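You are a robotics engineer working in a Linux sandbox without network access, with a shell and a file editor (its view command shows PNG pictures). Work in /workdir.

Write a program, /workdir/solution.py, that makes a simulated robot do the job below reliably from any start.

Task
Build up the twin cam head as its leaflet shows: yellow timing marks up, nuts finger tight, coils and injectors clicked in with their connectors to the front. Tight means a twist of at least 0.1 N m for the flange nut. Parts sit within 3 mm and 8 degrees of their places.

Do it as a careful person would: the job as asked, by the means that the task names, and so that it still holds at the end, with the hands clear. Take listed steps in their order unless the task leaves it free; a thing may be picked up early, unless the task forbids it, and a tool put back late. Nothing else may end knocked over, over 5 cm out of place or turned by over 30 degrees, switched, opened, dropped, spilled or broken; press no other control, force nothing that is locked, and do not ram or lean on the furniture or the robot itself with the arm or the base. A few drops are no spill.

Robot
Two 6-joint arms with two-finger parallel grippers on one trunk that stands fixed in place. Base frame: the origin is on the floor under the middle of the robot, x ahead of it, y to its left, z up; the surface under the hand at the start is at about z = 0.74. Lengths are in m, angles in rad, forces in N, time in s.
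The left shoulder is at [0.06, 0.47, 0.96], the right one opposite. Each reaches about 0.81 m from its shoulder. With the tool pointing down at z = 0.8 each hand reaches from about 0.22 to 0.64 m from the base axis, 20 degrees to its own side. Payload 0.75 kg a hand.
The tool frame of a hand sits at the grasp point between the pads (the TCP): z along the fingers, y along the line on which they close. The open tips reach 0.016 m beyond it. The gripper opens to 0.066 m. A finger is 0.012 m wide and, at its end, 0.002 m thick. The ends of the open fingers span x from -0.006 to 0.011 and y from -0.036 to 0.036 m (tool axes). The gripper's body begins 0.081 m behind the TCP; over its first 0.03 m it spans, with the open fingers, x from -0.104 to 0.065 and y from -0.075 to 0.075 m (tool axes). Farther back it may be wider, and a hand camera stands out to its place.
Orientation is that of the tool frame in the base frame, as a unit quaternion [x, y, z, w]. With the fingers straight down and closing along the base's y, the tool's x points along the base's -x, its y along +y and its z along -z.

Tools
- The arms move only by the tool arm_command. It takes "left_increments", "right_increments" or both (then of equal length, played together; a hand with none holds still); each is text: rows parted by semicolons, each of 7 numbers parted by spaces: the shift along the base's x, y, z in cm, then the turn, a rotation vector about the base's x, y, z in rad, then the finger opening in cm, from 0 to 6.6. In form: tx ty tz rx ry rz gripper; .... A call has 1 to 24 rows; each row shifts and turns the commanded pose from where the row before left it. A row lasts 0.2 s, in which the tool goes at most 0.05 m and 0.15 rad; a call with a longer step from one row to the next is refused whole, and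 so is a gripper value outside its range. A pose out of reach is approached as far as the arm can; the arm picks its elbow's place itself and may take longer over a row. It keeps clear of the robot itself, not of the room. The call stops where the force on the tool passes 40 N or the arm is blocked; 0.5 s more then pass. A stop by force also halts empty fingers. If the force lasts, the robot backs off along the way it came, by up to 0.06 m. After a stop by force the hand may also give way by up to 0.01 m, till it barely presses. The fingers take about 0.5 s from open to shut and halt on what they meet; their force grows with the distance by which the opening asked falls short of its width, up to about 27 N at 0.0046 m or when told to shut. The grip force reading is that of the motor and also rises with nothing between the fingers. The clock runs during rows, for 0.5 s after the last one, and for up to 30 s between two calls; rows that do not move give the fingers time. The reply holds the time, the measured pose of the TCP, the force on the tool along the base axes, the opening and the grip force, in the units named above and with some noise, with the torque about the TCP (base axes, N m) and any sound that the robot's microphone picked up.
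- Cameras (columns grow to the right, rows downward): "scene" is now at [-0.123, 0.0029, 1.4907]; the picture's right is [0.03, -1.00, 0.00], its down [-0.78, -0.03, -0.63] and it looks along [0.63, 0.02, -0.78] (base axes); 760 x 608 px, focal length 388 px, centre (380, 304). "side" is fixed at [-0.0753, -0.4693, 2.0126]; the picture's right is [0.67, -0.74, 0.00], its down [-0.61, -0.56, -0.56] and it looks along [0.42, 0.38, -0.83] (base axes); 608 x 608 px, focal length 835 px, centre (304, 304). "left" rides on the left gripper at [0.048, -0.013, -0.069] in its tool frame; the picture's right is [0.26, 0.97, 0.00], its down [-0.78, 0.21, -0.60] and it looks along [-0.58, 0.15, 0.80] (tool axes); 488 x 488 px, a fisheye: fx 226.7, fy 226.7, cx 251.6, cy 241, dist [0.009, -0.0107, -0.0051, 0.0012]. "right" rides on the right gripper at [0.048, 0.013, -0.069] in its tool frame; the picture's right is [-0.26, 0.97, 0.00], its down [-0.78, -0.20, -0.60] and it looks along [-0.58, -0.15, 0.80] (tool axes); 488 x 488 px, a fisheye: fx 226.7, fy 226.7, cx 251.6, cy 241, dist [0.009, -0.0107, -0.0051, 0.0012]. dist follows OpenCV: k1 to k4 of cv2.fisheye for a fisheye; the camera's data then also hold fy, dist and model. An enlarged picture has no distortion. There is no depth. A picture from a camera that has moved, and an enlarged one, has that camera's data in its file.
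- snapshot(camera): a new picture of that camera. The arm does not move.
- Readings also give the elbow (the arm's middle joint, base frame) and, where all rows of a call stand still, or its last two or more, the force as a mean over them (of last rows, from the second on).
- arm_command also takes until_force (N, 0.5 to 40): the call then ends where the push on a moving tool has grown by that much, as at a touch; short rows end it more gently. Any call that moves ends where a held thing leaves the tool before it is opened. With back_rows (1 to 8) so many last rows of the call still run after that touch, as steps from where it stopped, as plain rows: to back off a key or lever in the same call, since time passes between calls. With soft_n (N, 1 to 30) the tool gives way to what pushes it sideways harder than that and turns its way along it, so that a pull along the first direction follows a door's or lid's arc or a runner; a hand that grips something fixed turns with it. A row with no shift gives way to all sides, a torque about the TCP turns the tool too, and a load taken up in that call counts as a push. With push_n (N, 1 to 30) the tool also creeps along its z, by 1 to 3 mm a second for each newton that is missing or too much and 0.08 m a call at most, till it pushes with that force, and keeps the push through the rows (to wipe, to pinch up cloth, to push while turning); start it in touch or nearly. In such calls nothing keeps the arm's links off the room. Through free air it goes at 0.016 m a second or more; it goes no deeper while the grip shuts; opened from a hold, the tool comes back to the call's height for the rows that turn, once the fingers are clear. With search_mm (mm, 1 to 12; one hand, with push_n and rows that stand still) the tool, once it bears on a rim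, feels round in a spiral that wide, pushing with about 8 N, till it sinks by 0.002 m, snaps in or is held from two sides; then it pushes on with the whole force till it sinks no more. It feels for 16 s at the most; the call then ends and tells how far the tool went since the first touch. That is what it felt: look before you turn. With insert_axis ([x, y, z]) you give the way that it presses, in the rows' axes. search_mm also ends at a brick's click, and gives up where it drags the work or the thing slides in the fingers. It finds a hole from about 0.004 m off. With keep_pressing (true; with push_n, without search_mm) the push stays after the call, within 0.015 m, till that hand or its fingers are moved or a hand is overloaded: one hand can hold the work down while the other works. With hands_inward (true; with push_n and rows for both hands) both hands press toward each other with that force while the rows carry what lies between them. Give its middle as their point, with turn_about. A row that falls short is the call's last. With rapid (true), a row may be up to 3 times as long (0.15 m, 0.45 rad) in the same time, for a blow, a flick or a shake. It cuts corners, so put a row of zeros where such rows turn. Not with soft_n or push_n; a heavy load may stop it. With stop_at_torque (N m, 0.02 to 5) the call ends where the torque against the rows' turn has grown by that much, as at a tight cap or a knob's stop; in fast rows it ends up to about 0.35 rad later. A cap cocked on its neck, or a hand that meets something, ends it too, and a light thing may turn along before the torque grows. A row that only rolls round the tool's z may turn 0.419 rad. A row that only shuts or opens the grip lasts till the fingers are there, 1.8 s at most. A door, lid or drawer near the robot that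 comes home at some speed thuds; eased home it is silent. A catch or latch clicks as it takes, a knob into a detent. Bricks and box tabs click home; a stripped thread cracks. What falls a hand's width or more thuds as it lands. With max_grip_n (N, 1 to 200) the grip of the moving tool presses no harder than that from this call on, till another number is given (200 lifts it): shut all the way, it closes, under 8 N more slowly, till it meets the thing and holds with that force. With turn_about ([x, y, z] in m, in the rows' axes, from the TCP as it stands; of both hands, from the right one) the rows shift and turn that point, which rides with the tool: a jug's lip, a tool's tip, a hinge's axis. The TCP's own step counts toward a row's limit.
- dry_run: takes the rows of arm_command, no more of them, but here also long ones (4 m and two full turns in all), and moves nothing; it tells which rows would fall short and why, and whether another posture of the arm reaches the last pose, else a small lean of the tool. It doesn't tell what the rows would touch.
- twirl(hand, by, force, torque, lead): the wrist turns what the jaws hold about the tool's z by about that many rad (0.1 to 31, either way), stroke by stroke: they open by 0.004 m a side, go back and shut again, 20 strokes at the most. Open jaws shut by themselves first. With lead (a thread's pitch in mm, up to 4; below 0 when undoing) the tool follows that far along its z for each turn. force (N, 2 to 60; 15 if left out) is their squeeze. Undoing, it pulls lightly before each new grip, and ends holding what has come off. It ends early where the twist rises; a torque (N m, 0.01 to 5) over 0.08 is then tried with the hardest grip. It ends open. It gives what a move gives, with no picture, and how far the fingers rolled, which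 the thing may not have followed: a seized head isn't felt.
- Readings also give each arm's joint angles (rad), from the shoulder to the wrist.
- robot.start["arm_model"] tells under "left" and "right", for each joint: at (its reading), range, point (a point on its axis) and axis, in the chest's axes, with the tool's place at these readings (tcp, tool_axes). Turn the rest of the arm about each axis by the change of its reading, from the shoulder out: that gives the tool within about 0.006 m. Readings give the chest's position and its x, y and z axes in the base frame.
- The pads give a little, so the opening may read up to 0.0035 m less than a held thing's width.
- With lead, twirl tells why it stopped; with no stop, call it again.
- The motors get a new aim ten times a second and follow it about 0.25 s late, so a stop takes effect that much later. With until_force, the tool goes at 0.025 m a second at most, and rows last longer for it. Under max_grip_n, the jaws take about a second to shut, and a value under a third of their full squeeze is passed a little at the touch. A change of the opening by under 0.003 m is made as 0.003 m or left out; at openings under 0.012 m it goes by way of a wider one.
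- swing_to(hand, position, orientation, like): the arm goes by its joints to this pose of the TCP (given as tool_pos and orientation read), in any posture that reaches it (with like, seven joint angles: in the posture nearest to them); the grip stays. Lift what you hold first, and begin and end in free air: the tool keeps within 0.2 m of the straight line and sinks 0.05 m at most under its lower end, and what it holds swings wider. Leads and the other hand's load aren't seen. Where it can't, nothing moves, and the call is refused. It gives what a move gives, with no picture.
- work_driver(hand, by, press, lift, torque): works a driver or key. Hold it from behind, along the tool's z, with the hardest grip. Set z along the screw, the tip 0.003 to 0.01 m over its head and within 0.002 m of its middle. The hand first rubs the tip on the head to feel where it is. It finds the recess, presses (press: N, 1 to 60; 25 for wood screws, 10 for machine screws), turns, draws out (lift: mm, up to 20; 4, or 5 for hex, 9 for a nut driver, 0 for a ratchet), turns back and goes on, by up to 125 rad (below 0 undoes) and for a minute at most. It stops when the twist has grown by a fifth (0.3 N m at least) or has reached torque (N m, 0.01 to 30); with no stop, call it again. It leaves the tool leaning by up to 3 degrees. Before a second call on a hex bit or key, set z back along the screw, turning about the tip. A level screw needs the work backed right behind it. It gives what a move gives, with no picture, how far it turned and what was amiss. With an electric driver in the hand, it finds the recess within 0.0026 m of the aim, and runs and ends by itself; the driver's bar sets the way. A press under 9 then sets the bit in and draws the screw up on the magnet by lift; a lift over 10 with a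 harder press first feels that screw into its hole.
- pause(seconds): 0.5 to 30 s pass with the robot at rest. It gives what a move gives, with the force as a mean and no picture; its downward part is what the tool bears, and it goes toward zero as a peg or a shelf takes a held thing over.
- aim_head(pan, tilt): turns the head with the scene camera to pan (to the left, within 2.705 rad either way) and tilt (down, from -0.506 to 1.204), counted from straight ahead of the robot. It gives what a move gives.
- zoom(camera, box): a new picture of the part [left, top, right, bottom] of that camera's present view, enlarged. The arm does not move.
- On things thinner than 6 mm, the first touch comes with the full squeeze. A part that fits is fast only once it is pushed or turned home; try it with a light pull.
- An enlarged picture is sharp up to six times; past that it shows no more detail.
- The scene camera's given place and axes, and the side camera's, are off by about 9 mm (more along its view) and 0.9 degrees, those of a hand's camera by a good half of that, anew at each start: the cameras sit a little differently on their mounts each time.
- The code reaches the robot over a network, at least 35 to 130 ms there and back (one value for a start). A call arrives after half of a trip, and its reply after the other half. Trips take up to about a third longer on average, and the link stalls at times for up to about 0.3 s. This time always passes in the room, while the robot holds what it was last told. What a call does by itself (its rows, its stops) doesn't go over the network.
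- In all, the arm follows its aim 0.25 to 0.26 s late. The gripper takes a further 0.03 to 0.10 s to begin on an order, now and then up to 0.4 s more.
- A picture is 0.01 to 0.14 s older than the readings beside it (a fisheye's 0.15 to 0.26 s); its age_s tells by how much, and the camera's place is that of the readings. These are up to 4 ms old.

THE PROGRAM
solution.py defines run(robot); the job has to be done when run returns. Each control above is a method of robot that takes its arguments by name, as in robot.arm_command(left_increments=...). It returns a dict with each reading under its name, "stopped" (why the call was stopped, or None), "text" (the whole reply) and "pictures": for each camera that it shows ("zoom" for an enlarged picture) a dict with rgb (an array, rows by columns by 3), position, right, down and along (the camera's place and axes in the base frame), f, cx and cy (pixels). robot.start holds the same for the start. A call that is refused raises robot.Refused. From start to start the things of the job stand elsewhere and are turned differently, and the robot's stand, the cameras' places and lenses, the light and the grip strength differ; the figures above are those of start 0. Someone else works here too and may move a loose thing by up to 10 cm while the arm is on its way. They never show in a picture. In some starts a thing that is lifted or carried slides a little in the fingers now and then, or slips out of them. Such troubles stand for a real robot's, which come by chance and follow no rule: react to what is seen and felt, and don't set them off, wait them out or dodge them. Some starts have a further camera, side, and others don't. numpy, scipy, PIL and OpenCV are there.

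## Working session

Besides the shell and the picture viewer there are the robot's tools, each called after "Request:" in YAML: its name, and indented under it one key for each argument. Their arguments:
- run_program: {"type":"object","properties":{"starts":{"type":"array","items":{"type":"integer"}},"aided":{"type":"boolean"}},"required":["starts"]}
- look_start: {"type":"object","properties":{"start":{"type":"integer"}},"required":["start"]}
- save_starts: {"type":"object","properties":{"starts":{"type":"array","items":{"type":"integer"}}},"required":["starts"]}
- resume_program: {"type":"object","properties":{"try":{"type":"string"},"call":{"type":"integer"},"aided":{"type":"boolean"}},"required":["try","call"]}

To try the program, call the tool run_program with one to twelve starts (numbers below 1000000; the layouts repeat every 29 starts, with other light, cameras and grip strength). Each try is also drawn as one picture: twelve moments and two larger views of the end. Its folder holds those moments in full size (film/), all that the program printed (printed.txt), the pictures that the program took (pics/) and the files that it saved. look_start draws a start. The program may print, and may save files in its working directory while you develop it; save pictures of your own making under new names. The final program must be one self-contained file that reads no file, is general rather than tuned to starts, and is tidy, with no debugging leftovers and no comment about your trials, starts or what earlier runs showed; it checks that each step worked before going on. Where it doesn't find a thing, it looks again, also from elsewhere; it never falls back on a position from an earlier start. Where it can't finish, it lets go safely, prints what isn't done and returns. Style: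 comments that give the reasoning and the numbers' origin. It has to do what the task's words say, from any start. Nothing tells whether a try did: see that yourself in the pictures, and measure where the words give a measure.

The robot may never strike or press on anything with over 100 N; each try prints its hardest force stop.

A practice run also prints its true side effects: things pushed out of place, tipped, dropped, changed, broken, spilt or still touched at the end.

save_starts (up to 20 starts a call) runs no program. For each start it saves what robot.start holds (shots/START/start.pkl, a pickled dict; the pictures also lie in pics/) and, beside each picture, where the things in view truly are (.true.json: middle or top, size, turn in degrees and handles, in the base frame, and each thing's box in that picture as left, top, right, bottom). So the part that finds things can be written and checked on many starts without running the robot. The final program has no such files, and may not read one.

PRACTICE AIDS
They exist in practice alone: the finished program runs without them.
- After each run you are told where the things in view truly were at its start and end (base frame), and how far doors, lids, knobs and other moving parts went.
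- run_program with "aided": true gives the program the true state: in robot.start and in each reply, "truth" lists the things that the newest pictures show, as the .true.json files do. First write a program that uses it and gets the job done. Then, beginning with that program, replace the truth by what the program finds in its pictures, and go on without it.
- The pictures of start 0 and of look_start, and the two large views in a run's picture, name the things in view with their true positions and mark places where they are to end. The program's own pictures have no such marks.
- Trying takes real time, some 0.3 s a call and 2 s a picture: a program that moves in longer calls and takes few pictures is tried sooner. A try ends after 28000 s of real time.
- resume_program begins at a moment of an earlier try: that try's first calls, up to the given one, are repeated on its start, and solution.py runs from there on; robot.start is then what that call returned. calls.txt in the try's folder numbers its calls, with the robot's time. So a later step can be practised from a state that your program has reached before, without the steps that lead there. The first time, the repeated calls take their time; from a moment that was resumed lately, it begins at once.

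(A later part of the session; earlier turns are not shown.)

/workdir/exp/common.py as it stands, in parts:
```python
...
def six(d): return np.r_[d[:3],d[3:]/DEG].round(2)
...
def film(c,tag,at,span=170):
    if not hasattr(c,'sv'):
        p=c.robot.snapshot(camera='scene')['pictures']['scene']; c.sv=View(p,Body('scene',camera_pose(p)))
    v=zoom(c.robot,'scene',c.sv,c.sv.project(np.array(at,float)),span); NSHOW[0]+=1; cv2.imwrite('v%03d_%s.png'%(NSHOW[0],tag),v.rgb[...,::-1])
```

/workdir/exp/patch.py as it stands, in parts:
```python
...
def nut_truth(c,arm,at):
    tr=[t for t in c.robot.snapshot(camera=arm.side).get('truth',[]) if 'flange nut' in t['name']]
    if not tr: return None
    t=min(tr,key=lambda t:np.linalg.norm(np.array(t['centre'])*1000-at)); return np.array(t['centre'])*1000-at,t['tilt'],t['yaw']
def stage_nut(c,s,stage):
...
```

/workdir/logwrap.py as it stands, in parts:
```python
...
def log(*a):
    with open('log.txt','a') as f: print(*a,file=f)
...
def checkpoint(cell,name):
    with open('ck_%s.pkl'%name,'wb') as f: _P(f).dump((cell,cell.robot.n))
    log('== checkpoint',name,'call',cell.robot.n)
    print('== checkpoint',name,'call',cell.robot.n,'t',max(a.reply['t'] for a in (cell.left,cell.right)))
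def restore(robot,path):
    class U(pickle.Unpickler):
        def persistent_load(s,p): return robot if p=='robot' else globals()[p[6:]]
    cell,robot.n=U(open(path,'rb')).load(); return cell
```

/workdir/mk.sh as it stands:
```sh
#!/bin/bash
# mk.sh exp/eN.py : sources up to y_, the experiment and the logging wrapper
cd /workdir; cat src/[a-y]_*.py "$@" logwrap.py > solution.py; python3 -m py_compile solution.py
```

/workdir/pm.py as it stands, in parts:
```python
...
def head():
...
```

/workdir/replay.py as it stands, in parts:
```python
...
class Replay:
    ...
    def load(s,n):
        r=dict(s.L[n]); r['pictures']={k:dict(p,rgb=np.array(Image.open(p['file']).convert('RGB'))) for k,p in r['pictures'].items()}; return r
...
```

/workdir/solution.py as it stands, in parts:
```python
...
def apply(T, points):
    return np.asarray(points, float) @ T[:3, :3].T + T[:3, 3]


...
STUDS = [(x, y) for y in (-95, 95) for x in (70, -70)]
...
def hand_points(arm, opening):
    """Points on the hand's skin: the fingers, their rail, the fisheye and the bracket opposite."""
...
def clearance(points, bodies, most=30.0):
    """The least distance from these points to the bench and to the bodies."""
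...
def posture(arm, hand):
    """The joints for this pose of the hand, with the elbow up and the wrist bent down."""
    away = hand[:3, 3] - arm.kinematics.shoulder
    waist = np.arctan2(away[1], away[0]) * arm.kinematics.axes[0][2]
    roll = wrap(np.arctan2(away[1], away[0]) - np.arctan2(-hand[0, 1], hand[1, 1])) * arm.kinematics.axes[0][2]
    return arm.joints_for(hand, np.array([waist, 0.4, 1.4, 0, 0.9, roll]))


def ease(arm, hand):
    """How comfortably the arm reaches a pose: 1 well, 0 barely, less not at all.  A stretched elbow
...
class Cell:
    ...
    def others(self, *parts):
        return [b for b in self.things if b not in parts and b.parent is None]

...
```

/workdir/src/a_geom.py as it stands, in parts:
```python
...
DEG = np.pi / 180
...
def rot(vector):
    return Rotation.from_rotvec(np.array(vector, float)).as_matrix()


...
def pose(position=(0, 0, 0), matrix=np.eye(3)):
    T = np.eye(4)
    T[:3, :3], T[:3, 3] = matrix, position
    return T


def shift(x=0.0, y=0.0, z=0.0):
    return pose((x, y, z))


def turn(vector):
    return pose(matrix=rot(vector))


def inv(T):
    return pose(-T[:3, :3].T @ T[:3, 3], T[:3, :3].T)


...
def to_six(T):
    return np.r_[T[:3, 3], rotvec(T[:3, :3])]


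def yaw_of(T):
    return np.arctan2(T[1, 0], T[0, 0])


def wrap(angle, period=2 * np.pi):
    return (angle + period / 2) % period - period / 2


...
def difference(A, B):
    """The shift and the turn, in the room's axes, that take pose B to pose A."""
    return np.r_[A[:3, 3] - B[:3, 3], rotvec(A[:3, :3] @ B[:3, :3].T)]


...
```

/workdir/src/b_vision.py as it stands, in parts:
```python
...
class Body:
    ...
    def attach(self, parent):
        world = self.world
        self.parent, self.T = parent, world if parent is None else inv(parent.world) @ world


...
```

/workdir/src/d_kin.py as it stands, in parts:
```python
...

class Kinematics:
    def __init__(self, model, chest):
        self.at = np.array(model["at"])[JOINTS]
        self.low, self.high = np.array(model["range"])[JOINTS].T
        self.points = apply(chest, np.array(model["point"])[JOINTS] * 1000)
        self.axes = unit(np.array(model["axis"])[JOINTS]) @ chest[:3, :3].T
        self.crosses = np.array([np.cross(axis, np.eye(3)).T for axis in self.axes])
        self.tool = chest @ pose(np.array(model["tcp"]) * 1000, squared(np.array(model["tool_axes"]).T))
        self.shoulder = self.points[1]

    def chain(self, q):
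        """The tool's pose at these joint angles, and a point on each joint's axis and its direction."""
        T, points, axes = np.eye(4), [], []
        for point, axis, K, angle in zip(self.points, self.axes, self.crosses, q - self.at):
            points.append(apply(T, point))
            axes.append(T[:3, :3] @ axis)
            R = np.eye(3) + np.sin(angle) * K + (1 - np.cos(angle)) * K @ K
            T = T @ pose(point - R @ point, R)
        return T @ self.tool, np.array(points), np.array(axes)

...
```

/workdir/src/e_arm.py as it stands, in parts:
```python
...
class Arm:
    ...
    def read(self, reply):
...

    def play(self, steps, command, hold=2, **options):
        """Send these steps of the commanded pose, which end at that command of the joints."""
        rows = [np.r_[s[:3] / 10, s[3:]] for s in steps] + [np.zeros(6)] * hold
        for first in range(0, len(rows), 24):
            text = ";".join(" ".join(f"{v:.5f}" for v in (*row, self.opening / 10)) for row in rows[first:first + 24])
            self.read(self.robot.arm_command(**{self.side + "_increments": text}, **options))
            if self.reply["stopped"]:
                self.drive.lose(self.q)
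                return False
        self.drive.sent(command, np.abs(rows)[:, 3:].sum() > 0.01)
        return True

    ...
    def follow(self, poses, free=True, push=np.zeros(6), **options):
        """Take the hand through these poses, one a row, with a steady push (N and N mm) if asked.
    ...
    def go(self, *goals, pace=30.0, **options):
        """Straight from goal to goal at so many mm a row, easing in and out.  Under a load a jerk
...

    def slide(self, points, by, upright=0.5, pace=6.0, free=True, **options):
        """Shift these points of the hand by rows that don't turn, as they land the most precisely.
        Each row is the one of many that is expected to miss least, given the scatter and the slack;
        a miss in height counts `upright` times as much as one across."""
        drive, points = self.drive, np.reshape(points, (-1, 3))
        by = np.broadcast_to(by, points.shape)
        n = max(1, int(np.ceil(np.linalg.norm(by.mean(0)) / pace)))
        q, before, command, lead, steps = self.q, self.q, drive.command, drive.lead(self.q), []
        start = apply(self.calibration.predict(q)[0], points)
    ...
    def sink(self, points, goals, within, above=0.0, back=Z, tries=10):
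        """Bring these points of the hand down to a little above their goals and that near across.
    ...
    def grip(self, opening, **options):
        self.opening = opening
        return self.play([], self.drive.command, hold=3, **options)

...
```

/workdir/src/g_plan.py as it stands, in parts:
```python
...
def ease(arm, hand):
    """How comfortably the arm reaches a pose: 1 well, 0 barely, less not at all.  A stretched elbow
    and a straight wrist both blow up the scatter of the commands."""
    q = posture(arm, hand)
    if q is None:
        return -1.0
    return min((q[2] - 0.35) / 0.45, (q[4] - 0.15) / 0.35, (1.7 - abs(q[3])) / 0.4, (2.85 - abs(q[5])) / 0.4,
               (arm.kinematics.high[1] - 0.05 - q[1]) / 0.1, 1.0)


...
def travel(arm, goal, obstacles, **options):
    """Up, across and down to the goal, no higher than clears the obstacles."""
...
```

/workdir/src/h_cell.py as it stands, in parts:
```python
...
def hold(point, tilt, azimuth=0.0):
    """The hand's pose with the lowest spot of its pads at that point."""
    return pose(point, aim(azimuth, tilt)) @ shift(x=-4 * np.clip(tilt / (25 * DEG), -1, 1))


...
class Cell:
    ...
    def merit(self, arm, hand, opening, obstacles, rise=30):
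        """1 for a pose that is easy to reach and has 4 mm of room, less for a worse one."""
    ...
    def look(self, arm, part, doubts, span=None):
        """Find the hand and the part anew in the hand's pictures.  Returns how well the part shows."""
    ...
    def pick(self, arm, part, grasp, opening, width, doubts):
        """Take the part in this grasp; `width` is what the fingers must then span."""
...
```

Request:
resume_program:
  try: "029_start1"
  call: 440
  aided: true

```text
start 1: the program ran to its end; ended at 950 s after 67 calls; force stops 0; side effects: twin inlet is still touched; twin bridge0 is still touched; picture: runs/030_start1/film.png
truly, at the start (base frame, m): bucket tappet middle [0.525, 0.325, 0.755], turned -90.0 degrees; bucket tappet middle [0.525, 0.377, 0.755], turned -90.0 degrees; bucket tappet middle [0.525, 0.429, 0.755], turned -90.0 degrees; bucket tappet middle [0.525, 0.481, 0.755], turned -90.0 degrees; bucket tappet middle [0.581, 0.325, 0.755], turned -90.0 degrees; bucket tappet middle [0.581, 0.377, 0.755], turned -90.0 degrees; bucket tappet middle [0.581, 0.429, 0.755], turned -90.0 degrees; bucket tappet middle [0.581, 0.481, 0.755], turned -90.0 degrees; blue banded camshaft middle [0.619, -0.18, 0.773], turned -90.0 degrees; red banded camshaft middle [0.683, -0.18, 0.773], turned -90.0 degrees; bearing bridge middle [0.557, -0.137, 0.749], turned 0.0 degrees; bearing bridge middle [0.431, -0.155, 0.749], turned -35.0 degrees; flange nut middle [0.543, -0.244, 0.746], turned -82.0 degrees; flange nut middle [0.621, -0.342, 0.746], turned -93.0 degrees; flange nut middle [0.541, -0.296, 0.746], turned -99.0 degrees; flange nut middle [0.37, -0.285, 0.746], turned -67.0 degrees
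truly, at the end (base frame, m): bucket tappet middle [0.55, 0.063, 0.823], turned -90.0 degrees; bucket tappet middle [0.55, 0.099, 0.823], turned 180.0 degrees; bucket tappet middle [0.55, 0.151, 0.823], turned -120.0 degrees; bucket tappet middle [0.55, 0.187, 0.823], turned -165.0 degrees; bucket tappet middle [0.64, 0.063, 0.823], turned -75.0 degrees; bucket tappet middle [0.64, 0.099, 0.823], turned 180.0 degrees; bucket tappet middle [0.64, 0.151, 0.823], turned -150.0 degrees; bucket tappet middle [0.64, 0.187, 0.823], turned -104.0 degrees; blue banded camshaft middle [0.55, 0.129, 0.85], turned -90.0 degrees; red banded camshaft middle [0.64, 0.131, 0.85], turned -90.0 degrees; bearing bridge middle [0.595, 0.22, 0.859], turned 90.0 degrees; bearing bridge middle [0.595, 0.03, 0.859], turned 90.0 degrees; flange nut middle [0.543, -0.244, 0.746], turned -82.0 degrees; flange nut middle [0.621, -0.342, 0.746], turned -93.0 degrees; flange nut middle [0.541, -0.296, 0.746], turned -99.0 degrees; flange nut middle [0.525, 0.22, 0.882], turned -164.0 degrees
== checkpoint over call 472 t 772.0
== checkpoint on call 483 t 779.4
```

```bash
cd /workdir && cut -c1-700 runs/030_start1/log.txt; ls runs/030_start1/*.png
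```

```text
 relocated [ 370. -285.  740.    0.    0.   23.]
 grasp nut right merit 0.86 tool [ 0.  0. -1.] [0.  0.  3.5]
  look nut marks 0.87 part 0.47 [ 0.36  0.28  0.05  0.01 -0.    1.58]
  at [ 0.22 -0.56  0.4   0.32 -0.86  0.03]
  grip 12.200000000000001 [ 0.5  -0.81  0.08  0.25 -0.96  0.17]
  lifted [ 0.02 -0.96 24.99  0.23 -0.86  0.31] [ 0.6 -0.4 -4.8] None
  look nut marks None part 0.62 [ 1.03 -0.38 -0.53 -0.42 -4.11 -1.5 ]
   lower [-3.   -3.77  1.67] 2.9
   lower [-2.59 -2.86  0.65] 3.5
   lower [-2.11 -2.4   0.63] 6.8
  look nut marks 0.62 part 0.58 [ 0.23 -1.77 -0.05 -0.02 -0.07  1.94]
  at [ 0.68 -0.43  0.85 -0.82 -0.69 -0.22]
  grip 12.200000000000001 [ 0.68 -0.33  0.57 -0.81 -0.68 -0.22]
  lifted [ 0.95 -2.51 27.07 -1.24 -0.63 -0.16] [ 2.9 -4.3 -3.9] None
  look nut marks 0.71 part 0.59 [ 0.44  0.2  -1.11  0.7   1.19 -0.23]
 go miss [ 0.58 -0.07  0.97 -0.04  0.1   0.24]
== checkpoint over call 472
poised [0.49 0.29 2.73]
down [-0.52 -0.08 -0.65] [ 6.3 -2.6  0.3] (array([ 0.,  0., 16.]), 2, 30.0)
down [ 0.01 -0.3  -1.83] [ 8.8 -4.5  3.8] (array([ 0.,  0., 14.]), 0, 30.0)
down [ 0.11 -0.26 -1.92] [ 5.6 -3.   6.3] (array([ 0.,  0., 14.]), 0, 30.0)
  look nut marks 0.72 part 0.66 [ 0.07  0.02 -0.77 -0.48  3.24 -0.48]
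seen [ 0.15 -0.18  6.99 -0.99  2.54 -0.4 ]
== checkpoint on call 483
t: 789.3 left_tool_pos: [0.521, 0.221, 0.8945] left_orientation: [0.999, -0.014, 0.035, 0.009] left_force: [4.2, -2.2, 1.0] left_mean force: [4.37, -2.71, 1.58] left_ft_torque: [-0.06, -0.01, 0.05] left_gripper_width: 0.0216 left_grip_force: 0.1 left_joint angles: [0.501, 0.609, 0.0, 1.227, -0.017, 1.236, -2.663] left_elbow: [0.2531, 0.3642, 1.1719] right_tool_pos: [0.3039, -0.4024, 0.9468] right_orientation: [-0.151, 0.988, -0.011, -0.008] right_force: [6.0, 3.2, 1.1] right_mean force: [5.13, 2.65, 0.18] right_ft_torque: [0.01, -0.12, -0.06] right_gripper_width: 0.0259 right_grip_force: 0.1 r
  hand [   0.65    0.8     7.46    6.38   -1.8  -179.73] (array([ 0.,  0., 14.]), 0, -149.0)
t: 828.7 left_tool_pos: [0.5203, 0.2221, 0.8928] left_orientation: [0.976, -0.214, 0.036, -0.005] left_force: [5.1, -2.2, 3.8] left_ft_torque: [-0.1, 0.2, 0.07] left_gripper_width: 0.014 left_grip_force: 15.8 left_joint angles: [0.506, 0.609, 0.0, 1.232, -0.033, 1.234, -3.06] left_elbow: [0.2531, 0.363, 1.1721] right_tool_pos: [0.3038, -0.4024, 0.9468] right_orientation: [-0.151, 0.988, -0.011, -0.008] right_force: [4.7, 2.5, 1.2] right_ft_torque: [0.0, -0.05, -0.01] right_gripper_width: 0.0259 right_grip_force: 0.0 right_joint angles: [0.284, -0.257, 0.0, 2.234, -0.021, 1.183, -0.012] right_e
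  hand [ -0.14   0.57   5.78  -5.93  -0.53 156.87] (array([ 0.,  0., 14.]), 0, -153.0)
t: 851.1 left_tool_pos: [0.5204, 0.222, 0.8928] left_orientation: [0.975, -0.217, 0.038, -0.01] left_force: [5.2, -1.6, 3.2] left_ft_torque: [-0.06, 0.23, 0.12] left_gripper_width: 0.014 left_grip_force: 13.1 left_joint angles: [0.51, 0.607, 0.0, 1.234, -0.044, 1.232, -3.058] left_elbow: [0.252, 0.3621, 1.172] right_tool_pos: [0.3038, -0.4024, 0.9467] right_orientation: [-0.151, 0.988, -0.011, -0.008] right_force: [4.4, 2.0, 0.5] right_ft_torque: [-0.02, -0.11, -0.06] right_gripper_width: 0.0259 right_grip_force: 0.1 right_joint angles: [0.284, -0.257, 0.0, 2.234, -0.021, 1.183, -0.012] right_
  hand [ -0.01   0.61   5.84  -6.3   -1.29 156.51] (array([ 0.,  0., 14.]), 0, -155.0)
t: 879.8 left_tool_pos: [0.5175, 0.2232, 0.8854] left_orientation: [0.975, -0.221, 0.037, -0.013] left_force: [1.5, 0.5, -0.3] left_ft_torque: [0.02, 0.02, 0.13] left_gripper_width: 0.0166 left_grip_force: 12.6 left_joint angles: [0.513, 0.607, 0.0, 1.26, -0.049, 1.21, -3.06] left_elbow: [0.252, 0.3621, 1.172] right_tool_pos: [0.3038, -0.4024, 0.9467] right_orientation: [-0.151, 0.988, -0.011, -0.008] right_force: [4.5, 2.8, -0.4] right_ft_torque: [0.02, -0.09, -0.05] right_gripper_width: 0.0259 right_grip_force: 0.1 right_joint angles: [0.284, -0.257, 0.0, 2.234, -0.021, 1.183, -0.012] right_
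  hand [ -2.89   1.78  -1.59  -6.09  -1.76 156.08] (array([ 0.,  0., 14.]), 0, -161.0)
t: 942.5 left_tool_pos: [0.5238, 0.2315, 0.876] left_orientation: [0.995, -0.088, 0.029, -0.022] left_force: [0.2, 3.5, 3.6] left_mean force: [0.37, 3.1, 3.73] left_ft_torque: [-0.02, -0.18, 0.21] left_gripper_width: 0.0407 left_grip_force: 15.6 left_joint angles: [0.499, 0.642, 0.0, 1.229, -0.068, 1.232, -2.798] left_elbow: [0.26, 0.361, 1.164] right_tool_pos: [0.3036, -0.4025, 0.9467] right_orientation: [-0.151, 0.988, -0.011, -0.008] right_force: [3.7, 2.4, 0.3] right_mean force: [4.7, 2.32, 0.06] right_ft_torque: [-0.02, -0.12, -0.04] right_gripper_width: 0.0259 right_grip_force: 0.0 right
  hand [  3.32  11.58 -11.09  -5.29  -3.58 171.52] (array([ 0.,  0., 14.]), 0, -164.0)
t: 944.8 left_tool_pos: [0.5236, 0.2315, 0.876] left_orientation: [0.996, -0.084, 0.029, -0.022] left_force: [3.3, 1.8, 1.4] left_mean force: [2.55, 1.61, 1.51] left_ft_torque: [-0.11, 0.11, 0.17] left_gripper_width: 0.0403 left_grip_force: 17.2 left_joint angles: [0.499, 0.642, 0.0, 1.229, -0.068, 1.234, -2.789] left_elbow: [0.26, 0.361, 1.164] right_tool_pos: [0.3036, -0.4025, 0.9467] right_orientation: [-0.151, 0.988, -0.011, -0.008] right_force: [5.4, 1.8, -0.8] right_mean force: [4.61, 2.53, 0.35] right_ft_torque: [-0.02, -0.06, -0.05] right_gripper_width: 0.0259 right_grip_force: 0.0 rig
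  hand [  3.11  11.62 -11.07  -5.24  -3.62 172.01] (array([ 0.,  0., 14.]), 0, -164.0)
t: 947.1 left_tool_pos: [0.5236, 0.2315, 0.876] left_orientation: [0.996, -0.082, 0.029, -0.022] left_force: [3.2, 1.5, 3.0] left_mean force: [2.66, 1.38, 2.78] left_ft_torque: [-0.08, 0.16, 0.25] left_gripper_width: 0.0403 left_grip_force: 17.6 left_joint angles: [0.499, 0.642, 0.0, 1.229, -0.068, 1.234, -2.786] left_elbow: [0.26, 0.361, 1.164] right_tool_pos: [0.3036, -0.4025, 0.9467] right_orientation: [-0.151, 0.988, -0.011, -0.008] right_force: [4.7, 1.7, 0.2] right_mean force: [4.59, 2.39, 0.22] right_ft_torque: [-0.03, -0.1, -0.02] right_gripper_width: 0.0259 right_grip_force: 0.1 right
  hand [  3.11  11.64 -11.07  -5.25  -3.61 172.21] (array([ 0.,  0., 14.]), 0, -164.0)
t: 949.4 left_tool_pos: [0.5235, 0.2314, 0.876] left_orientation: [0.996, -0.078, 0.03, -0.021] left_force: [1.9, 1.9, 1.0] left_mean force: [-2.92, 4.43, 0.9] left_ft_torque: [-0.15, 0.08, 0.05] left_gripper_width: 0.0403 left_grip_force: 17.1 left_joint angles: [0.499, 0.641, 0.0, 1.232, -0.066, 1.23, -2.78] left_elbow: [0.2591, 0.3609, 1.1649] right_tool_pos: [0.3036, -0.4025, 0.9467] right_orientation: [-0.151, 0.988, -0.011, -0.008] right_force: [5.1, 2.0, -0.7] right_mean force: [4.71, 2.36, 0.44] right_ft_torque: [0.01, -0.07, -0.06] right_gripper_width: 0.0259 right_grip_force: 0.1 rig
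  hand [  3.07  11.52 -11.09  -5.39  -3.39 172.63] (array([ 0.,  0., 14.]), 0, -164.0)
runs/030_start1/film.png
runs/030_start1/v001_nut.png
runs/030_start1/v002_nut.png
runs/030_start1/v003_nut.png
runs/030_start1/v004_nut.png
runs/030_start1/v005_nut.png
runs/030_start1/v006_tw.png
runs/030_start1/v007_tw.png
runs/030_start1/v008_tw.png
runs/030_start1/v009_tw.png
runs/030_start1/v010_tw.png
runs/030_start1/v011_tw.png
runs/030_start1/v012_tw.png
runs/030_start1/v013_tw.png
```

```bash
cd /workdir && python3 - <<'EOF'
import pickle,re
L=pickle.load(open('runs/030_start1/log.pkl','rb'))
for d in L:
    if d['call']=='twirl':
        t=d['text']; i=t.find('head pan')
        print(d['n'],d['stopped'],'|',re.sub(r'\s+',' ',t[i:])[:500]); 
tr=[d for d in L if d.get('truth')][-1]['truth']
print([t for t in tr if 'nut' in t['name']][:1])
EOF
cat montage.py | head -20
```

```text
484 None | head pan, tilt: [0.209, 0.967] fingers rolled: 3.142 strokes: 2
487 the arm has no room for the strokes | head pan, tilt: [0.209, 0.967] fingers rolled: 0.052 strokes: 3 stopped: the arm has no room for the strokes
490 the arm has no room for the strokes | head pan, tilt: [0.209, 0.967] fingers rolled: 0.052 strokes: 3 stopped: the arm has no room for the strokes
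493 the arm has no room for the strokes | head pan, tilt: [0.209, 0.967] fingers rolled: 0.052 strokes: 3 stopped: the arm has no room for the strokes
496 the grip shut on nothing | head pan, tilt: [0.209, 0.967] fingers rolled: 0.035 strokes: 2 stopped: the grip shut on nothing
499 the jaws are shut, and hold nothing | head pan, tilt: [0.209, 0.967] fingers rolled: 0.0 strokes: 0 stopped: the jaws are shut, and hold nothing
502 the jaws are shut, and hold nothing | head pan, tilt: [0.209, 0.967] fingers rolled: 0.0 strokes: 0 stopped: the jaws are shut, and hold nothing
505 the jaws are shut, and hold nothing | head pan, tilt: [0.209, 0.967] fingers rolled: 0.0 strokes: 0 stopped: the jaws are shut, and hold nothing
[{'name': 'flange nut', 'centre': [0.543, -0.244, 0.746], 'size': [0.017, 0.017, 0.013], 'yaw': -82.0, 'tilt': 0, 'foot_top_z': [0.74, 0.753]}]
import sys
from PIL import Image, ImageDraw
def montage(files, out, cols=2, size=None, labels=True):
    ims=[Image.open(f).convert('RGB') if isinstance(f,str) else Image.fromarray(f) for f in files]
    if size: ims=[i.resize((size, int(i.height*size/i.width)), Image.LANCZOS) for i in ims]
    w=max(i.width for i in ims); h=max(i.height for i in ims)
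    rows=(len(ims)+cols-1)//cols
    M=Image.new('RGB',(w*cols,h*rows))
    for k,i in enumerate(ims):
        M.paste(i,((k%cols)*w,(k//cols)*h))
        if labels and isinstance(files[k],str):
            ImageDraw.Draw(M).text(((k%cols)*w+3,(k//cols)*h+3),'/'.join(files[k].split('/')[-3:]),fill=(255,255,0))
    M.save(out)
if __name__=='__main__':
    montage(sys.argv[4:], sys.argv[1], int(sys.argv[2]), int(sys.argv[3]) or None)
```

View /workdir/runs/030_start1/v005_nut.png

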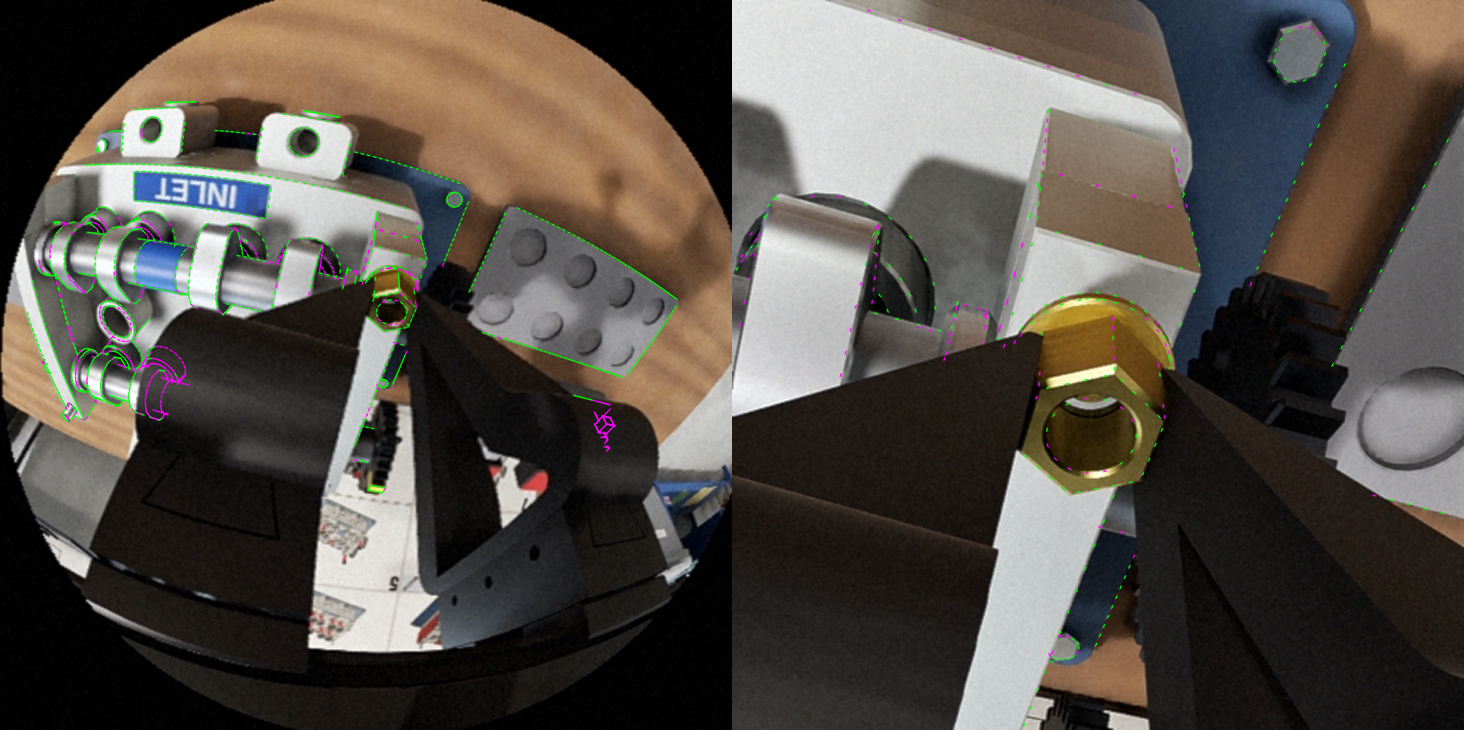

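```bash
cd /workdir && cat > exp/e13.py <<'EOF'
def about(point,angle): return shift(*point)@turn(angle*Z)@shift(*-np.array(point))
def experiment(robot):
    c=restore(robot,'/workdir/runs/030_start1/ck_on.pkl'); W=c.W; L,R=c.left,c.right; head=c.head
    s=W['n0']; seat=head.T@shift(-70,95,128); ax=seat[:3,3]
    log('q',L.q,'nut',six(to_six(inv(seat)@s.world)))
    L.held=None; s.attach(None); s.T=pose((*ax[:2],s.T[2,3]),rot(yaw_of(s.T)*Z)); L.grip(22)
    def measure():
        c.look(L,s,[.3,.3,1.5,.003,.003,.1]); s.T=pose((*ax[:2],s.T[2,3]),rot(yaw_of(s.T)*Z))
        log('   nut z %.2f yaw %.1f'%(s.T[2,3]-ax[2],yaw_of(s.T)/DEG),nut_truth(c,L,ax),'t',L.reply['t'])
    measure()
    for k in range(16):
        yaw=60*DEG+wrap(yaw_of(s.T),60*DEG)-30*DEG*0
        goal=pose(s.T[:3,3],rot(yaw*Z))@hold((0,0,5),0)
        L.go(goal); L.slide(np.zeros(3),goal[:3,3]-L.hand.T[:3,3]); m0=six(difference(L.hand.T,goal))
        L.grip(0); w0=L.width; H=L.hand.T.copy()
        sweep_=180*DEG
        L.follow([shift(z=-0.6*t)@about(ax,-sweep_*t)@H for t in np.linspace(0,1,25)[1:]],free=False,push=np.array([0,0,-1.,0,0,0]))
        log(k,'miss',m0[:3],'w %.1f %.1f'%(w0,L.width),'end',six(difference(L.hand.T,about(ax,-sweep_)@H)),L.force,L.reply['left_ft_torque'],L.reply['stopped'],L.reply.get('sound'))
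        s.T=shift(z=-0.6)@about(ax,-sweep_)@s.T
        L.grip(22); measure()
        if s.T[2,3]-ax[2]<0.3 and abs(L.width-w0)>0.5 and k>13: break
EOF
./mk.sh exp/common.py exp/patch.py exp/e13.py
```

```text
(no output)
```

Request:
resume_program:
  try: "030_start1"
  call: 483
  aided: true

```text
start 1: the program ran to its end; ended at 816 s after 23 calls; force stops 0; side effects: none; picture: runs/031_start1/film.png
truly, at the start (base frame, m): bucket tappet middle [0.525, 0.325, 0.755], turned -90.0 degrees; bucket tappet middle [0.525, 0.377, 0.755], turned -90.0 degrees; bucket tappet middle [0.525, 0.429, 0.755], turned -90.0 degrees; bucket tappet middle [0.525, 0.481, 0.755], turned -90.0 degrees; bucket tappet middle [0.581, 0.325, 0.755], turned -90.0 degrees; bucket tappet middle [0.581, 0.377, 0.755], turned -90.0 degrees; bucket tappet middle [0.581, 0.429, 0.755], turned -90.0 degrees; bucket tappet middle [0.581, 0.481, 0.755], turned -90.0 degrees; blue banded camshaft middle [0.619, -0.18, 0.773], turned -90.0 degrees; red banded camshaft middle [0.683, -0.18, 0.773], turned -90.0 degrees; bearing bridge middle [0.557, -0.137, 0.749], turned 0.0 degrees; bearing bridge middle [0.431, -0.155, 0.749], turned -35.0 degrees; flange nut middle [0.543, -0.244, 0.746], turned -82.0 degrees; flange nut middle [0.621, -0.342, 0.746], turned -93.0 degrees; flange nut middle [0.541, -0.296, 0.746], turned -99.0 degrees; flange nut middle [0.37, -0.285, 0.746], turned -67.0 degrees
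truly, at the end (base frame, m): bucket tappet middle [0.55, 0.063, 0.823], turned -90.0 degrees; bucket tappet middle [0.55, 0.099, 0.823], turned 180.0 degrees; bucket tappet middle [0.55, 0.151, 0.823], turned -120.0 degrees; bucket tappet middle [0.55, 0.187, 0.823], turned -165.0 degrees; bucket tappet middle [0.64, 0.063, 0.823], turned -75.0 degrees; bucket tappet middle [0.64, 0.099, 0.823], turned 180.0 degrees; bucket tappet middle [0.64, 0.151, 0.823], turned -150.0 degrees; bucket tappet middle [0.64, 0.187, 0.823], turned -104.0 degrees; blue banded camshaft middle [0.55, 0.131, 0.85], turned -90.0 degrees; red banded camshaft middle [0.64, 0.131, 0.85], turned -90.0 degrees; bearing bridge middle [0.595, 0.22, 0.859], turned 90.0 degrees; bearing bridge middle [0.595, 0.03, 0.859], turned 90.0 degrees; flange nut middle [0.543, -0.244, 0.746], turned -82.0 degrees; flange nut middle [0.621, -0.342, 0.746], turned -93.0 degrees; flange nut middle [0.541, -0.296, 0.746], turned -99.0 degrees; flange nut middle [0.525, 0.22, 0.881], turned 27.0 degrees
Traceback (most recent call last):
  File "solution.py", line 1496, in run
    try: experiment(Logged(robot))
         ~~~~~~~~~~^^^^^^^^^^^^^^^
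  File "solution.py", line 1467, in experiment
    L.go(goal); L.slide(np.zeros(3),goal[:3,3]-L.hand.T[:3,3]); m0=six(difference(L.hand.T,goal))
    ~~~~^^^^^^
  File "solution.py", line 948, in go
    return self.follow(poses, **options)
           ~~~~~~~~~~~^^^^^^^^^^^^^^^^^^
  File "solution.py", line 924, in follow
    raise Trouble(f"the {self.side} arm does not reach {T[:3, 3].round()}")
<run_path>.Trouble: the left arm does not reach [525. 220. 879.]
```

```bash
cd /workdir && cut -c1-220 runs/031_start1/log.txt
```

```text
q [ 0.49  0.64  1.17 -0.01  1.27  0.47] nut [ 0.15 -0.18  6.99 -0.99  2.54 -0.4 ]
  look nut marks 0.7 part 0.56 [-0.08 -0.32  0.94  0.04 -0.04  0.23]
   nut z 7.93 yaw -0.2 (array([ 0.,  0., 14.]), 0, 30.0) t 781.3
0 miss [ 0.35 -0.02  0.58] w 12.2 12.2 end [-0.11 -0.03 -0.72  0.04 -0.02 -0.26] [10.4 -6.   0.4] [0.02, -0.06, 0.09] None None
  look nut marks 0.69 part 0.52 [ 0.14 -0.21  0.48  0.01  0.04 -3.55]
   nut z 7.80 yaw 176.2 (array([ 0.,  0., 14.]), 0, -150.0) t 796.0
1 miss [0.22 0.91 0.03] w 12.2 12.2 end [ 0.24 -0.19 -0.57 -0.09 -0.36  0.03] [11.1 -6.4 -0.3] [0.09, 0.09, 0.12] None None
  look nut marks 0.69 part 0.60 [-0.22  0.16 -0.11  0.01 -0.05  1.01]
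   nut z 7.09 yaw -2.7 (array([ 0.,  0., 13.]), 0, 27.0) t 814.9
```

```bash
cd /workdir && python3 - <<'EOF'
p='exp/e13.py'; s=open(p).read()
s=s.replace("L.go(goal); L.slide","L.go(about(ax,-90*DEG)@goal,goal) if k else L.go(goal); L.slide")
s=s.replace("for k in range(16)","for k in range(15)")
open(p,'w').write(s)
EOF
./mk.sh exp/common.py exp/patch.py exp/e13.py
```

```text
(no output)
```

Request:
resume_program:
  try: "030_start1"
  call: 483
  aided: true

```text
start 1: the program ran to its end; ended at 1070 s after 153 calls; force stops 0; side effects: none; picture: runs/032_start1/film.png
truly, at the start (base frame, m): bucket tappet middle [0.525, 0.325, 0.755], turned -90.0 degrees; bucket tappet middle [0.525, 0.377, 0.755], turned -90.0 degrees; bucket tappet middle [0.525, 0.429, 0.755], turned -90.0 degrees; bucket tappet middle [0.525, 0.481, 0.755], turned -90.0 degrees; bucket tappet middle [0.581, 0.325, 0.755], turned -90.0 degrees; bucket tappet middle [0.581, 0.377, 0.755], turned -90.0 degrees; bucket tappet middle [0.581, 0.429, 0.755], turned -90.0 degrees; bucket tappet middle [0.581, 0.481, 0.755], turned -90.0 degrees; blue banded camshaft middle [0.619, -0.18, 0.773], turned -90.0 degrees; red banded camshaft middle [0.683, -0.18, 0.773], turned -90.0 degrees; bearing bridge middle [0.557, -0.137, 0.749], turned 0.0 degrees; bearing bridge middle [0.431, -0.155, 0.749], turned -35.0 degrees; flange nut middle [0.543, -0.244, 0.746], turned -82.0 degrees; flange nut middle [0.621, -0.342, 0.746], turned -93.0 degrees; flange nut middle [0.541, -0.296, 0.746], turned -99.0 degrees; flange nut middle [0.37, -0.285, 0.746], turned -67.0 degrees
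truly, at the end (base frame, m): bucket tappet middle [0.55, 0.063, 0.823], turned -90.0 degrees; bucket tappet middle [0.55, 0.099, 0.823], turned 180.0 degrees; bucket tappet middle [0.55, 0.151, 0.823], turned -120.0 degrees; bucket tappet middle [0.55, 0.187, 0.823], turned -165.0 degrees; bucket tappet middle [0.64, 0.063, 0.823], turned -75.0 degrees; bucket tappet middle [0.64, 0.099, 0.823], turned 180.0 degrees; bucket tappet middle [0.64, 0.151, 0.823], turned -150.0 degrees; bucket tappet middle [0.64, 0.187, 0.823], turned -104.0 degrees; blue banded camshaft middle [0.55, 0.131, 0.85], turned -90.0 degrees; red banded camshaft middle [0.64, 0.131, 0.85], turned -90.0 degrees; bearing bridge middle [0.595, 0.22, 0.859], turned 90.0 degrees; bearing bridge middle [0.595, 0.03, 0.859], turned 90.0 degrees; flange nut middle [0.543, -0.244, 0.746], turned -82.0 degrees; flange nut middle [0.621, -0.342, 0.746], turned -93.0 degrees; flange nut middle [0.541, -0.296, 0.746], turned -99.0 degrees; flange nut middle [0.525, 0.22, 0.875], turned 9.0 degrees
```

```bash
cd /workdir && grep -v look runs/032_start1/log.txt | cut -c1-220
```

```text
q [ 0.49  0.64  1.17 -0.01  1.27  0.47] nut [ 0.15 -0.18  6.99 -0.99  2.54 -0.4 ]
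   nut z 7.95 yaw -0.3 (array([ 0.,  0., 14.]), 0, 30.0) t 781.3
0 miss [ 0.03  0.26 -0.78] w 12.2 12.2 end [-0.04 -0.21 -0.68  0.08  0.01  0.3 ] [ 8.9 -3.1 -2. ] [-0.12, -0.1, 0.12] None None
   nut z 7.94 yaw 177.6 (array([ 0.,  0., 14.]), 0, -150.0) t 795.9
1 miss [ 0.58  0.4  -0.26] w 12.2 12.2 end [ 0.   -0.14 -0.79  0.01 -0.17  0.03] [ 7.8 -4.5  0.2] [-0.06, -0.07, 0.12] None None
   nut z 7.28 yaw -4.6 (array([ 0.,  0., 13.]), 0, 28.0) t 815.2
2 miss [0.15 1.03 0.86] w 12.2 12.2 end [ 0.04 -0.18 -0.71  0.04 -0.12 -0.07] [11.9 -5.4 -0.9] [0.11, 0.06, 0.05] None None
   nut z 6.60 yaw 176.0 (array([ 0.,  0., 12.]), 0, -154.0) t 834.6
3 miss [ 0.44 -0.18  1.05] w 12.2 12.2 end [-0.08 -0.42 -0.85  0.14 -0.18  0.13] [ 9.  -5.  -1.9] [-0.17, -0.11, 0.1] None None
   nut z 5.71 yaw -3.6 (array([ 0.,  0., 12.]), 0, 26.0) t 854.0
4 miss [0.5  0.62 0.1 ] w 12.2 12.2 end [ 0.08 -0.42 -0.74  0.05 -0.19  0.36] [11.  -5.4 -0.9] [-0.03, 0.15, 0.12] None None
   nut z 5.27 yaw 173.9 (array([ 0.,  0., 11.]), 0, -153.0) t 873.5
5 miss [ 0.35 -0.1   0.48] w 12.2 12.2 end [-0.06 -0.26 -0.54  0.07 -0.04  0.34] [ 4.6 -2.2  0.8] [-0.1, -0.11, 0.05] None None
   nut z 4.62 yaw -5.2 (array([ 0.,  0., 11.]), 0, 25.0) t 893.0
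6 miss [-0.27 -1.09  0.82] w 12.2 12.2 end [ 0.19 -0.17 -0.88  0.27  0.11 -0.27] [ 8.5 -4.7  4.6] [0.04, 0.1, 0.07] None None
   nut z 3.93 yaw 171.7 (array([ 0.,  0., 10.]), 0, -155.0) t 912.6
7 miss [0.56 0.13 0.08] w 12.2 12.2 end [ 0.01 -0.15 -0.55  0.05 -0.06 -0.25] [ 9.1 -4.6 -3.5] [-0.07, -0.14, 0.09] None None
   nut z 3.08 yaw -8.8 (array([0., 0., 9.]), 0, 22.0) t 932.0
8 miss [0.17 0.73 0.87] w 12.2 12.2 end [-0.34 -0.2  -0.36  0.09  0.05 -0.24] [10.6 -5.3 -3.5] [0.04, -0.09, 0.1] None None
   nut z 2.69 yaw 169.3 (array([0., 0., 9.]), 0, -159.0) t 951.7
9 miss [1.24 0.6  1.68] w 12.2 12.2 end [ 0.13 -0.32 -0.53  0.2   0.11  0.07] [11.3 -6.1 -2.8] [0.11, -0.07, 0.07] None None
   nut z 2.02 yaw -11.1 (array([0., 0., 8.]), 0, 20.0) t 971.1
10 miss [2.11 0.   3.26] w 12.2 12.2 end [-0.1  -0.06 -0.58  0.07  0.07 -0.12] [ 6.3 -3.6 -4.2] [-0.18, -0.19, 0.06] None None
   nut z 1.50 yaw 167.1 (array([0., 0., 7.]), 0, -161.0) t 991.0
11 miss [-0.23  0.7   0.29] w 12.2 12.6 end [-0.11 -0.06 -0.61 -0.02  0.08  0.56] [ 5.6 -3.7 -4.8] [-0.18, -0.23, 0.3] None None
   nut z 0.58 yaw -7.8 (array([0., 0., 7.]), 0, 23.0) t 1010.5
12 miss [-0.41  0.65 -0.79] w 12.2 12.2 end [-0.43 -0.44  0.56  0.15  0.16 -0.01] [12.3 -7.3 -2.2] [0.0, 0.0, 0.16] None None
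   nut z 1.00 yaw 171.8 (array([0., 0., 7.]), 0, 23.0) t 1030.3
13 miss [0.79 0.41 2.01] w 12.2 12.2 end [0.78 1.13 0.96 0.26 0.24 0.38] [12.6 -5.2 -2.5] [0.01, 0.04, 0.21] None None
   nut z 0.85 yaw -8.3 (array([0., 0., 7.]), 0, 22.0) t 1049.7
14 miss [-0.13  0.66  0.4 ] w 12.2 13.3 end [ 0.94  1.36  0.96  0.39  0.29 -0.13] [ 5.6 -2.1 -4.7] [-0.03, -0.24, 0.04] None None
   nut z 0.86 yaw 159.1 (array([0., 0., 7.]), 0, 9.0) t 1069.3
```

```bash
cd /workdir && cat > tmp/q2.py <<'EOF'
import sys; sys.path.insert(0,'/workdir')
from solution import *
class Rb: n=0
c=restore(Rb(),'/workdir/runs/029_start1/ck_bridges.pkl'); L=c.left
P=hand_points(L,24)
for x,y in STUDS:
    seat=apply(c.head.T,(x,y,128)); a=seat-L.kinematics.shoulder; mid=np.arctan2(a[1],a[0]); print(x,y,'D %.0f'%np.hypot(*a[:2]))
    for t in (0,15,25,35,45,52,56,59):
        out=[]
        for sw in (0,45,60,120,180):
            qs=[];cl=[];es=[]
            for s in np.linspace(-.5,.5,7):
                for z in (0,8):
                    H=pose(seat+z*Z,rot((mid+s*sw*DEG)*Z))@hold((2*t/56,0,4),t*DEG); q=posture(L,H); qs.append(-1 if q is None else q[2]); es.append(ease(L,H))
                    if z==0: cl.append(clearance(apply(H,P[P[:,2]<-6]),c.others()))
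            out.append('%d: q%.2f e%.2f c%.1f'%(sw,min(qs),min(es),min(cl)))
        if 'q-1' not in out[0]: print('  ',t,' | '.join(out))
EOF
python3 tmp/q2.py
```

```text
70 -95 D 748
   52 0: q0.70 e0.79 c7.1 | 45: q0.40 e-0.07 c7.1 | 60: q-1.00 e-1.00 c7.1 | 120: q-1.00 e-1.00 c7.1 | 180: q-1.00 e-1.00 c7.1
   56 0: q0.82 e0.52 c6.5 | 45: q0.60 e0.52 c6.5 | 60: q-1.00 e-1.00 c6.5 | 120: q-1.00 e-1.00 c6.5 | 180: q-1.00 e-1.00 c6.5
   59 0: q0.89 e0.22 c6.1 | 45: q0.69 e0.22 c1.6 | 60: q0.46 e-0.19 c1.6 | 120: q-1.00 e-1.00 c1.6 | 180: q-1.00 e-1.00 c1.6
-70 -95 D 640
   15 0: q0.36 e0.02 c9.0 | 45: q-1.00 e-1.00 c8.7 | 60: q-1.00 e-1.00 c8.7 | 120: q-1.00 e-1.00 c8.7 | 180: q-1.00 e-1.00 c8.7
   25 0: q0.91 e1.00 c9.1 | 45: q0.83 e1.00 c8.7 | 60: q0.77 e0.94 c8.8 | 120: q-1.00 e-1.00 c8.7 | 180: q-1.00 e-1.00 c8.7
   35 0: q1.19 e1.00 c8.8 | 45: q1.12 e1.00 c8.8 | 60: q1.06 e1.00 c8.8 | 120: q0.49 e0.32 c8.8 | 180: q-1.00 e-1.00 c8.7
   45 0: q1.40 e0.44 c8.0 | 45: q1.32 e0.44 c8.0 | 60: q1.25 e0.44 c8.0 | 120: q0.71 e0.44 c8.0 | 180: q-1.00 e-1.00 c8.0
   52 0: q1.52 e-0.17 c7.1 | 45: q1.42 e-0.17 c7.1 | 60: q1.35 e-0.17 c7.1 | 120: q0.80 e-0.17 c7.1 | 180: q-1.00 e-1.00 c7.1
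   56 0: q1.57 e-0.52 c6.5 | 45: q1.48 e-0.52 c6.5 | 60: q1.40 e-0.52 c6.5 | 120: q0.83 e-0.52 c6.5 | 180: q-1.00 e-1.00 c6.5
   59 0: q1.61 e-0.77 c6.1 | 45: q1.51 e-1.10 c6.1 | 60: q1.43 e-0.77 c6.1 | 120: q0.86 e-0.77 c6.1 | 180: q-1.00 e-1.00 c6.1
70 95 D 655
   25 0: q0.76 e0.91 c8.8 | 45: q0.66 e0.69 c8.2 | 60: q0.57 e0.50 c7.4 | 120: q-1.00 e-1.00 c7.4 | 180: q-1.00 e-1.00 c7.4
   35 0: q1.09 e1.00 c8.9 | 45: q1.01 e1.00 c6.9 | 60: q0.93 e1.00 c6.2 | 120: q-1.00 e-1.00 c7.3 | 180: q-1.00 e-1.00 c6.2
   45 0: q1.32 e0.54 c8.0 | 45: q1.22 e0.54 c5.5 | 60: q1.15 e0.54 c5.7 | 120: q0.46 e0.24 c5.8 | 180: q-1.00 e-1.00 c5.7
   52 0: q1.44 e-0.07 c6.8 | 45: q1.34 e-0.07 c3.5 | 60: q1.26 e-0.07 c3.5 | 120: q0.60 e-0.07 c3.6 | 180: q-1.00 e-1.00 c3.5
   56 0: q1.50 e-0.42 c3.3 | 45: q1.39 e-0.42 c2.3 | 60: q1.31 e-0.42 c2.4 | 120: q0.66 e-0.42 c2.4 | 180: q-1.00 e-1.00 c3.2
   59 0: q1.53 e-0.68 c1.6 | 45: q1.43 e-0.69 c0.6 | 60: q1.35 e-0.68 c-2.9 | 120: q0.69 e-0.68 c1.5 | 180: q-1.00 e-1.00 c1.6
-70 95 D 528
   0 0: q1.09 e1.00 c8.9 | 45: q1.09 e1.00 c7.5 | 60: q1.09 e1.00 c7.9 | 120: q1.09 e1.00 c7.9 | 180: q1.09 e1.00 c8.3
   15 0: q1.43 e1.00 c8.4 | 45: q1.41 e1.00 c7.2 | 60: q1.39 e1.00 c7.9 | 120: q1.27 e1.00 c7.9 | 180: q1.09 e1.00 c8.1
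   25 0: q1.62 e1.00 c8.4 | 45: q1.59 e1.00 c7.7 | 60: q1.56 e1.00 c7.3 | 120: q1.37 e1.00 c8.4 | 180: q1.08 e1.00 c7.3
   35 0: q1.80 e0.59 c8.4 | 45: q1.75 e0.59 c7.1 | 60: q1.71 e0.59 c6.3 | 120: q1.45 e0.59 c7.6 | 180: q1.06 e0.59 c6.3
   45 0: q1.95 e-0.25 c7.6 | 45: q1.88 e-0.25 c6.3 | 60: q1.83 e-0.25 c5.1 | 120: q1.52 e-0.25 c5.7 | 180: q1.03 e-0.25 c5.1
   52 0: q2.04 e-0.85 c6.9 | 45: q1.96 e-1.42 c5.5 | 60: q1.90 e-0.99 c4.2 | 120: q1.56 e-0.85 c4.0 | 180: q1.01 e-0.85 c4.2
   56 0: q2.08 e-1.19 c6.5 | 45: q2.00 e-2.14 c4.9 | 60: q1.94 e-1.74 c4.0 | 120: q1.57 e-1.19 c3.0 | 180: q1.00 e-1.19 c4.0
   59 0: q2.11 e-1.46 c6.1 | 45: q2.03 e-1.53 c4.4 | 60: q1.96 e-2.06 c3.9 | 120: q1.58 e-1.46 c2.3 | 180: q0.99 e-1.46 c3.7
```

```bash
cd /workdir && python3 - <<'EOF'
p='src/g_plan.py'; s=open(p).read()
s=s.replace("(1.7 - abs(q[3])) / 0.4","(2.3 - abs(q[3])) / 0.5")
open(p,'w').write(s)
p='src/a_geom.py'; s=open(p).read()
s+='''

def about(point, angle):
    """The turn about the vertical through a point."""
    return shift(*point) @ turn(angle * Z) @ shift(*-np.array(point))
'''
open(p,'w').write(s)
p='src/d_kin.py'; s=open(p).read()
s=s.replace('''class Kinematics:''','''def azimuth_of(hand):
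    return np.arctan2(-hand[0, 1], hand[1, 1])


class Kinematics:''')
s=s.replace('''    def chain(self, q):''','''    def bearing(self, point):
        return np.arctan2(*(point - self.shoulder)[1::-1])

    def chain(self, q):''')
open(p,'w').write(s)
p='src/e_arm.py'; s=open(p).read()
s=s.replace('''    def play(self, steps, command, hold=2, **options):
        """Send these steps of the commanded pose, which end at that command of the joints."""
        rows = [np.r_[s[:3] / 10, s[3:]] for s in steps] + [np.zeros(6)] * hold
''','''    def play(self, steps, command, hold=2, opening=None, **options):
        """Send these steps of the commanded pose, which end at that command of the joints.  Given
        an opening, the fingers go there first."""
        rows = [np.r_[s[:3] / 10, s[3:]] for s in steps] + [np.zeros(6)] * hold
        if opening is not None:
            self.opening, rows = opening, [np.zeros(6)] + rows
''')
s=s.replace('''        self.opening = opening
        return self.play([], self.drive.command, hold=3, **options)''','''        return self.play([], self.drive.command, opening=opening, **options)''')
s=s.replace('''    def slide(self, points''','''    def orbit(self, start, point, angle, drop=0.0, **options):
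        """Swing the hand from that pose round the vertical through a point."""
        n = int(abs(angle) / 0.125) + 2
        pacing = np.minimum(np.minimum(np.arange(n, 0, -1), np.arange(1, n + 1)) / 2, 1)
        return self.follow([shift(z=-drop * s) @ about(point, angle * s) @ start for s in np.cumsum(pacing) / pacing.sum()], **options)

    def slide(self, points''')
open(p,'w').write(s)
EOF
cat > exp/e14.py <<'EOF'
def nut_grasp(tilt): return hold((2*tilt/(56*DEG),0,4.5),tilt)
def experiment(robot):
    c=restore(robot,'/workdir/runs/029_start1/ck_bridges.pkl'); W=c.W; L,R=c.left,c.right; head=c.head
    s=W['n0']; stage=pose((360,-20,740)); stage_nut(c,s,stage)
    checkpoint(c,'staged')
    seat=head.T@shift(70,-95,128); ax=seat[:3,3].copy(); mid=L.kinematics.bearing(ax); seat=pose(ax,rot(mid*Z))
    gl=nut_grasp(52*DEG)
    log('merits',[round(c.merit(L,s.T@S@gl,26,[]),2) for S in s.turns])
    c.pick(L,s,gl,26,12.4,[2,2,.3,.003,.003,.05]); log('q',L.q)
    travel(L,shift(z=23)@seat@inv(s.T),c.others()); log('q',L.q)
    c.look(L,s,[1,.5,1,.02,.02,.03])
    for h in (18,16):
        L.go(shift(z=h)@seat@inv(s.T),pace=8); log(' go miss',six(difference(s.world,shift(z=h)@seat)))
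    checkpoint(c,'over')
    local=apply(s.T,np.zeros(3)); rim=apply(seat,9.5*Z)
    L.sink(local,rim,0.6,above=1.8); log('poised',apply(L.hand.T,local)-rim)
    for k in range(3):
        m=rim-apply(L.hand.T,local); m[:2]*=.6; m[2]=-3
        L.slide(local,m,free=False); log('down',apply(L.hand.T,local)-rim,L.force,nut_truth(c,L,ax))
    c.look(L,s,[1,.5,1,.02,.02,.03]); log('seen',six(difference(s.world,seat)))
    film(c,'on',ax,120)
    checkpoint(c,'on')
EOF
./mk.sh exp/common.py exp/patch.py exp/e14.py
```

```text
(no output)
```

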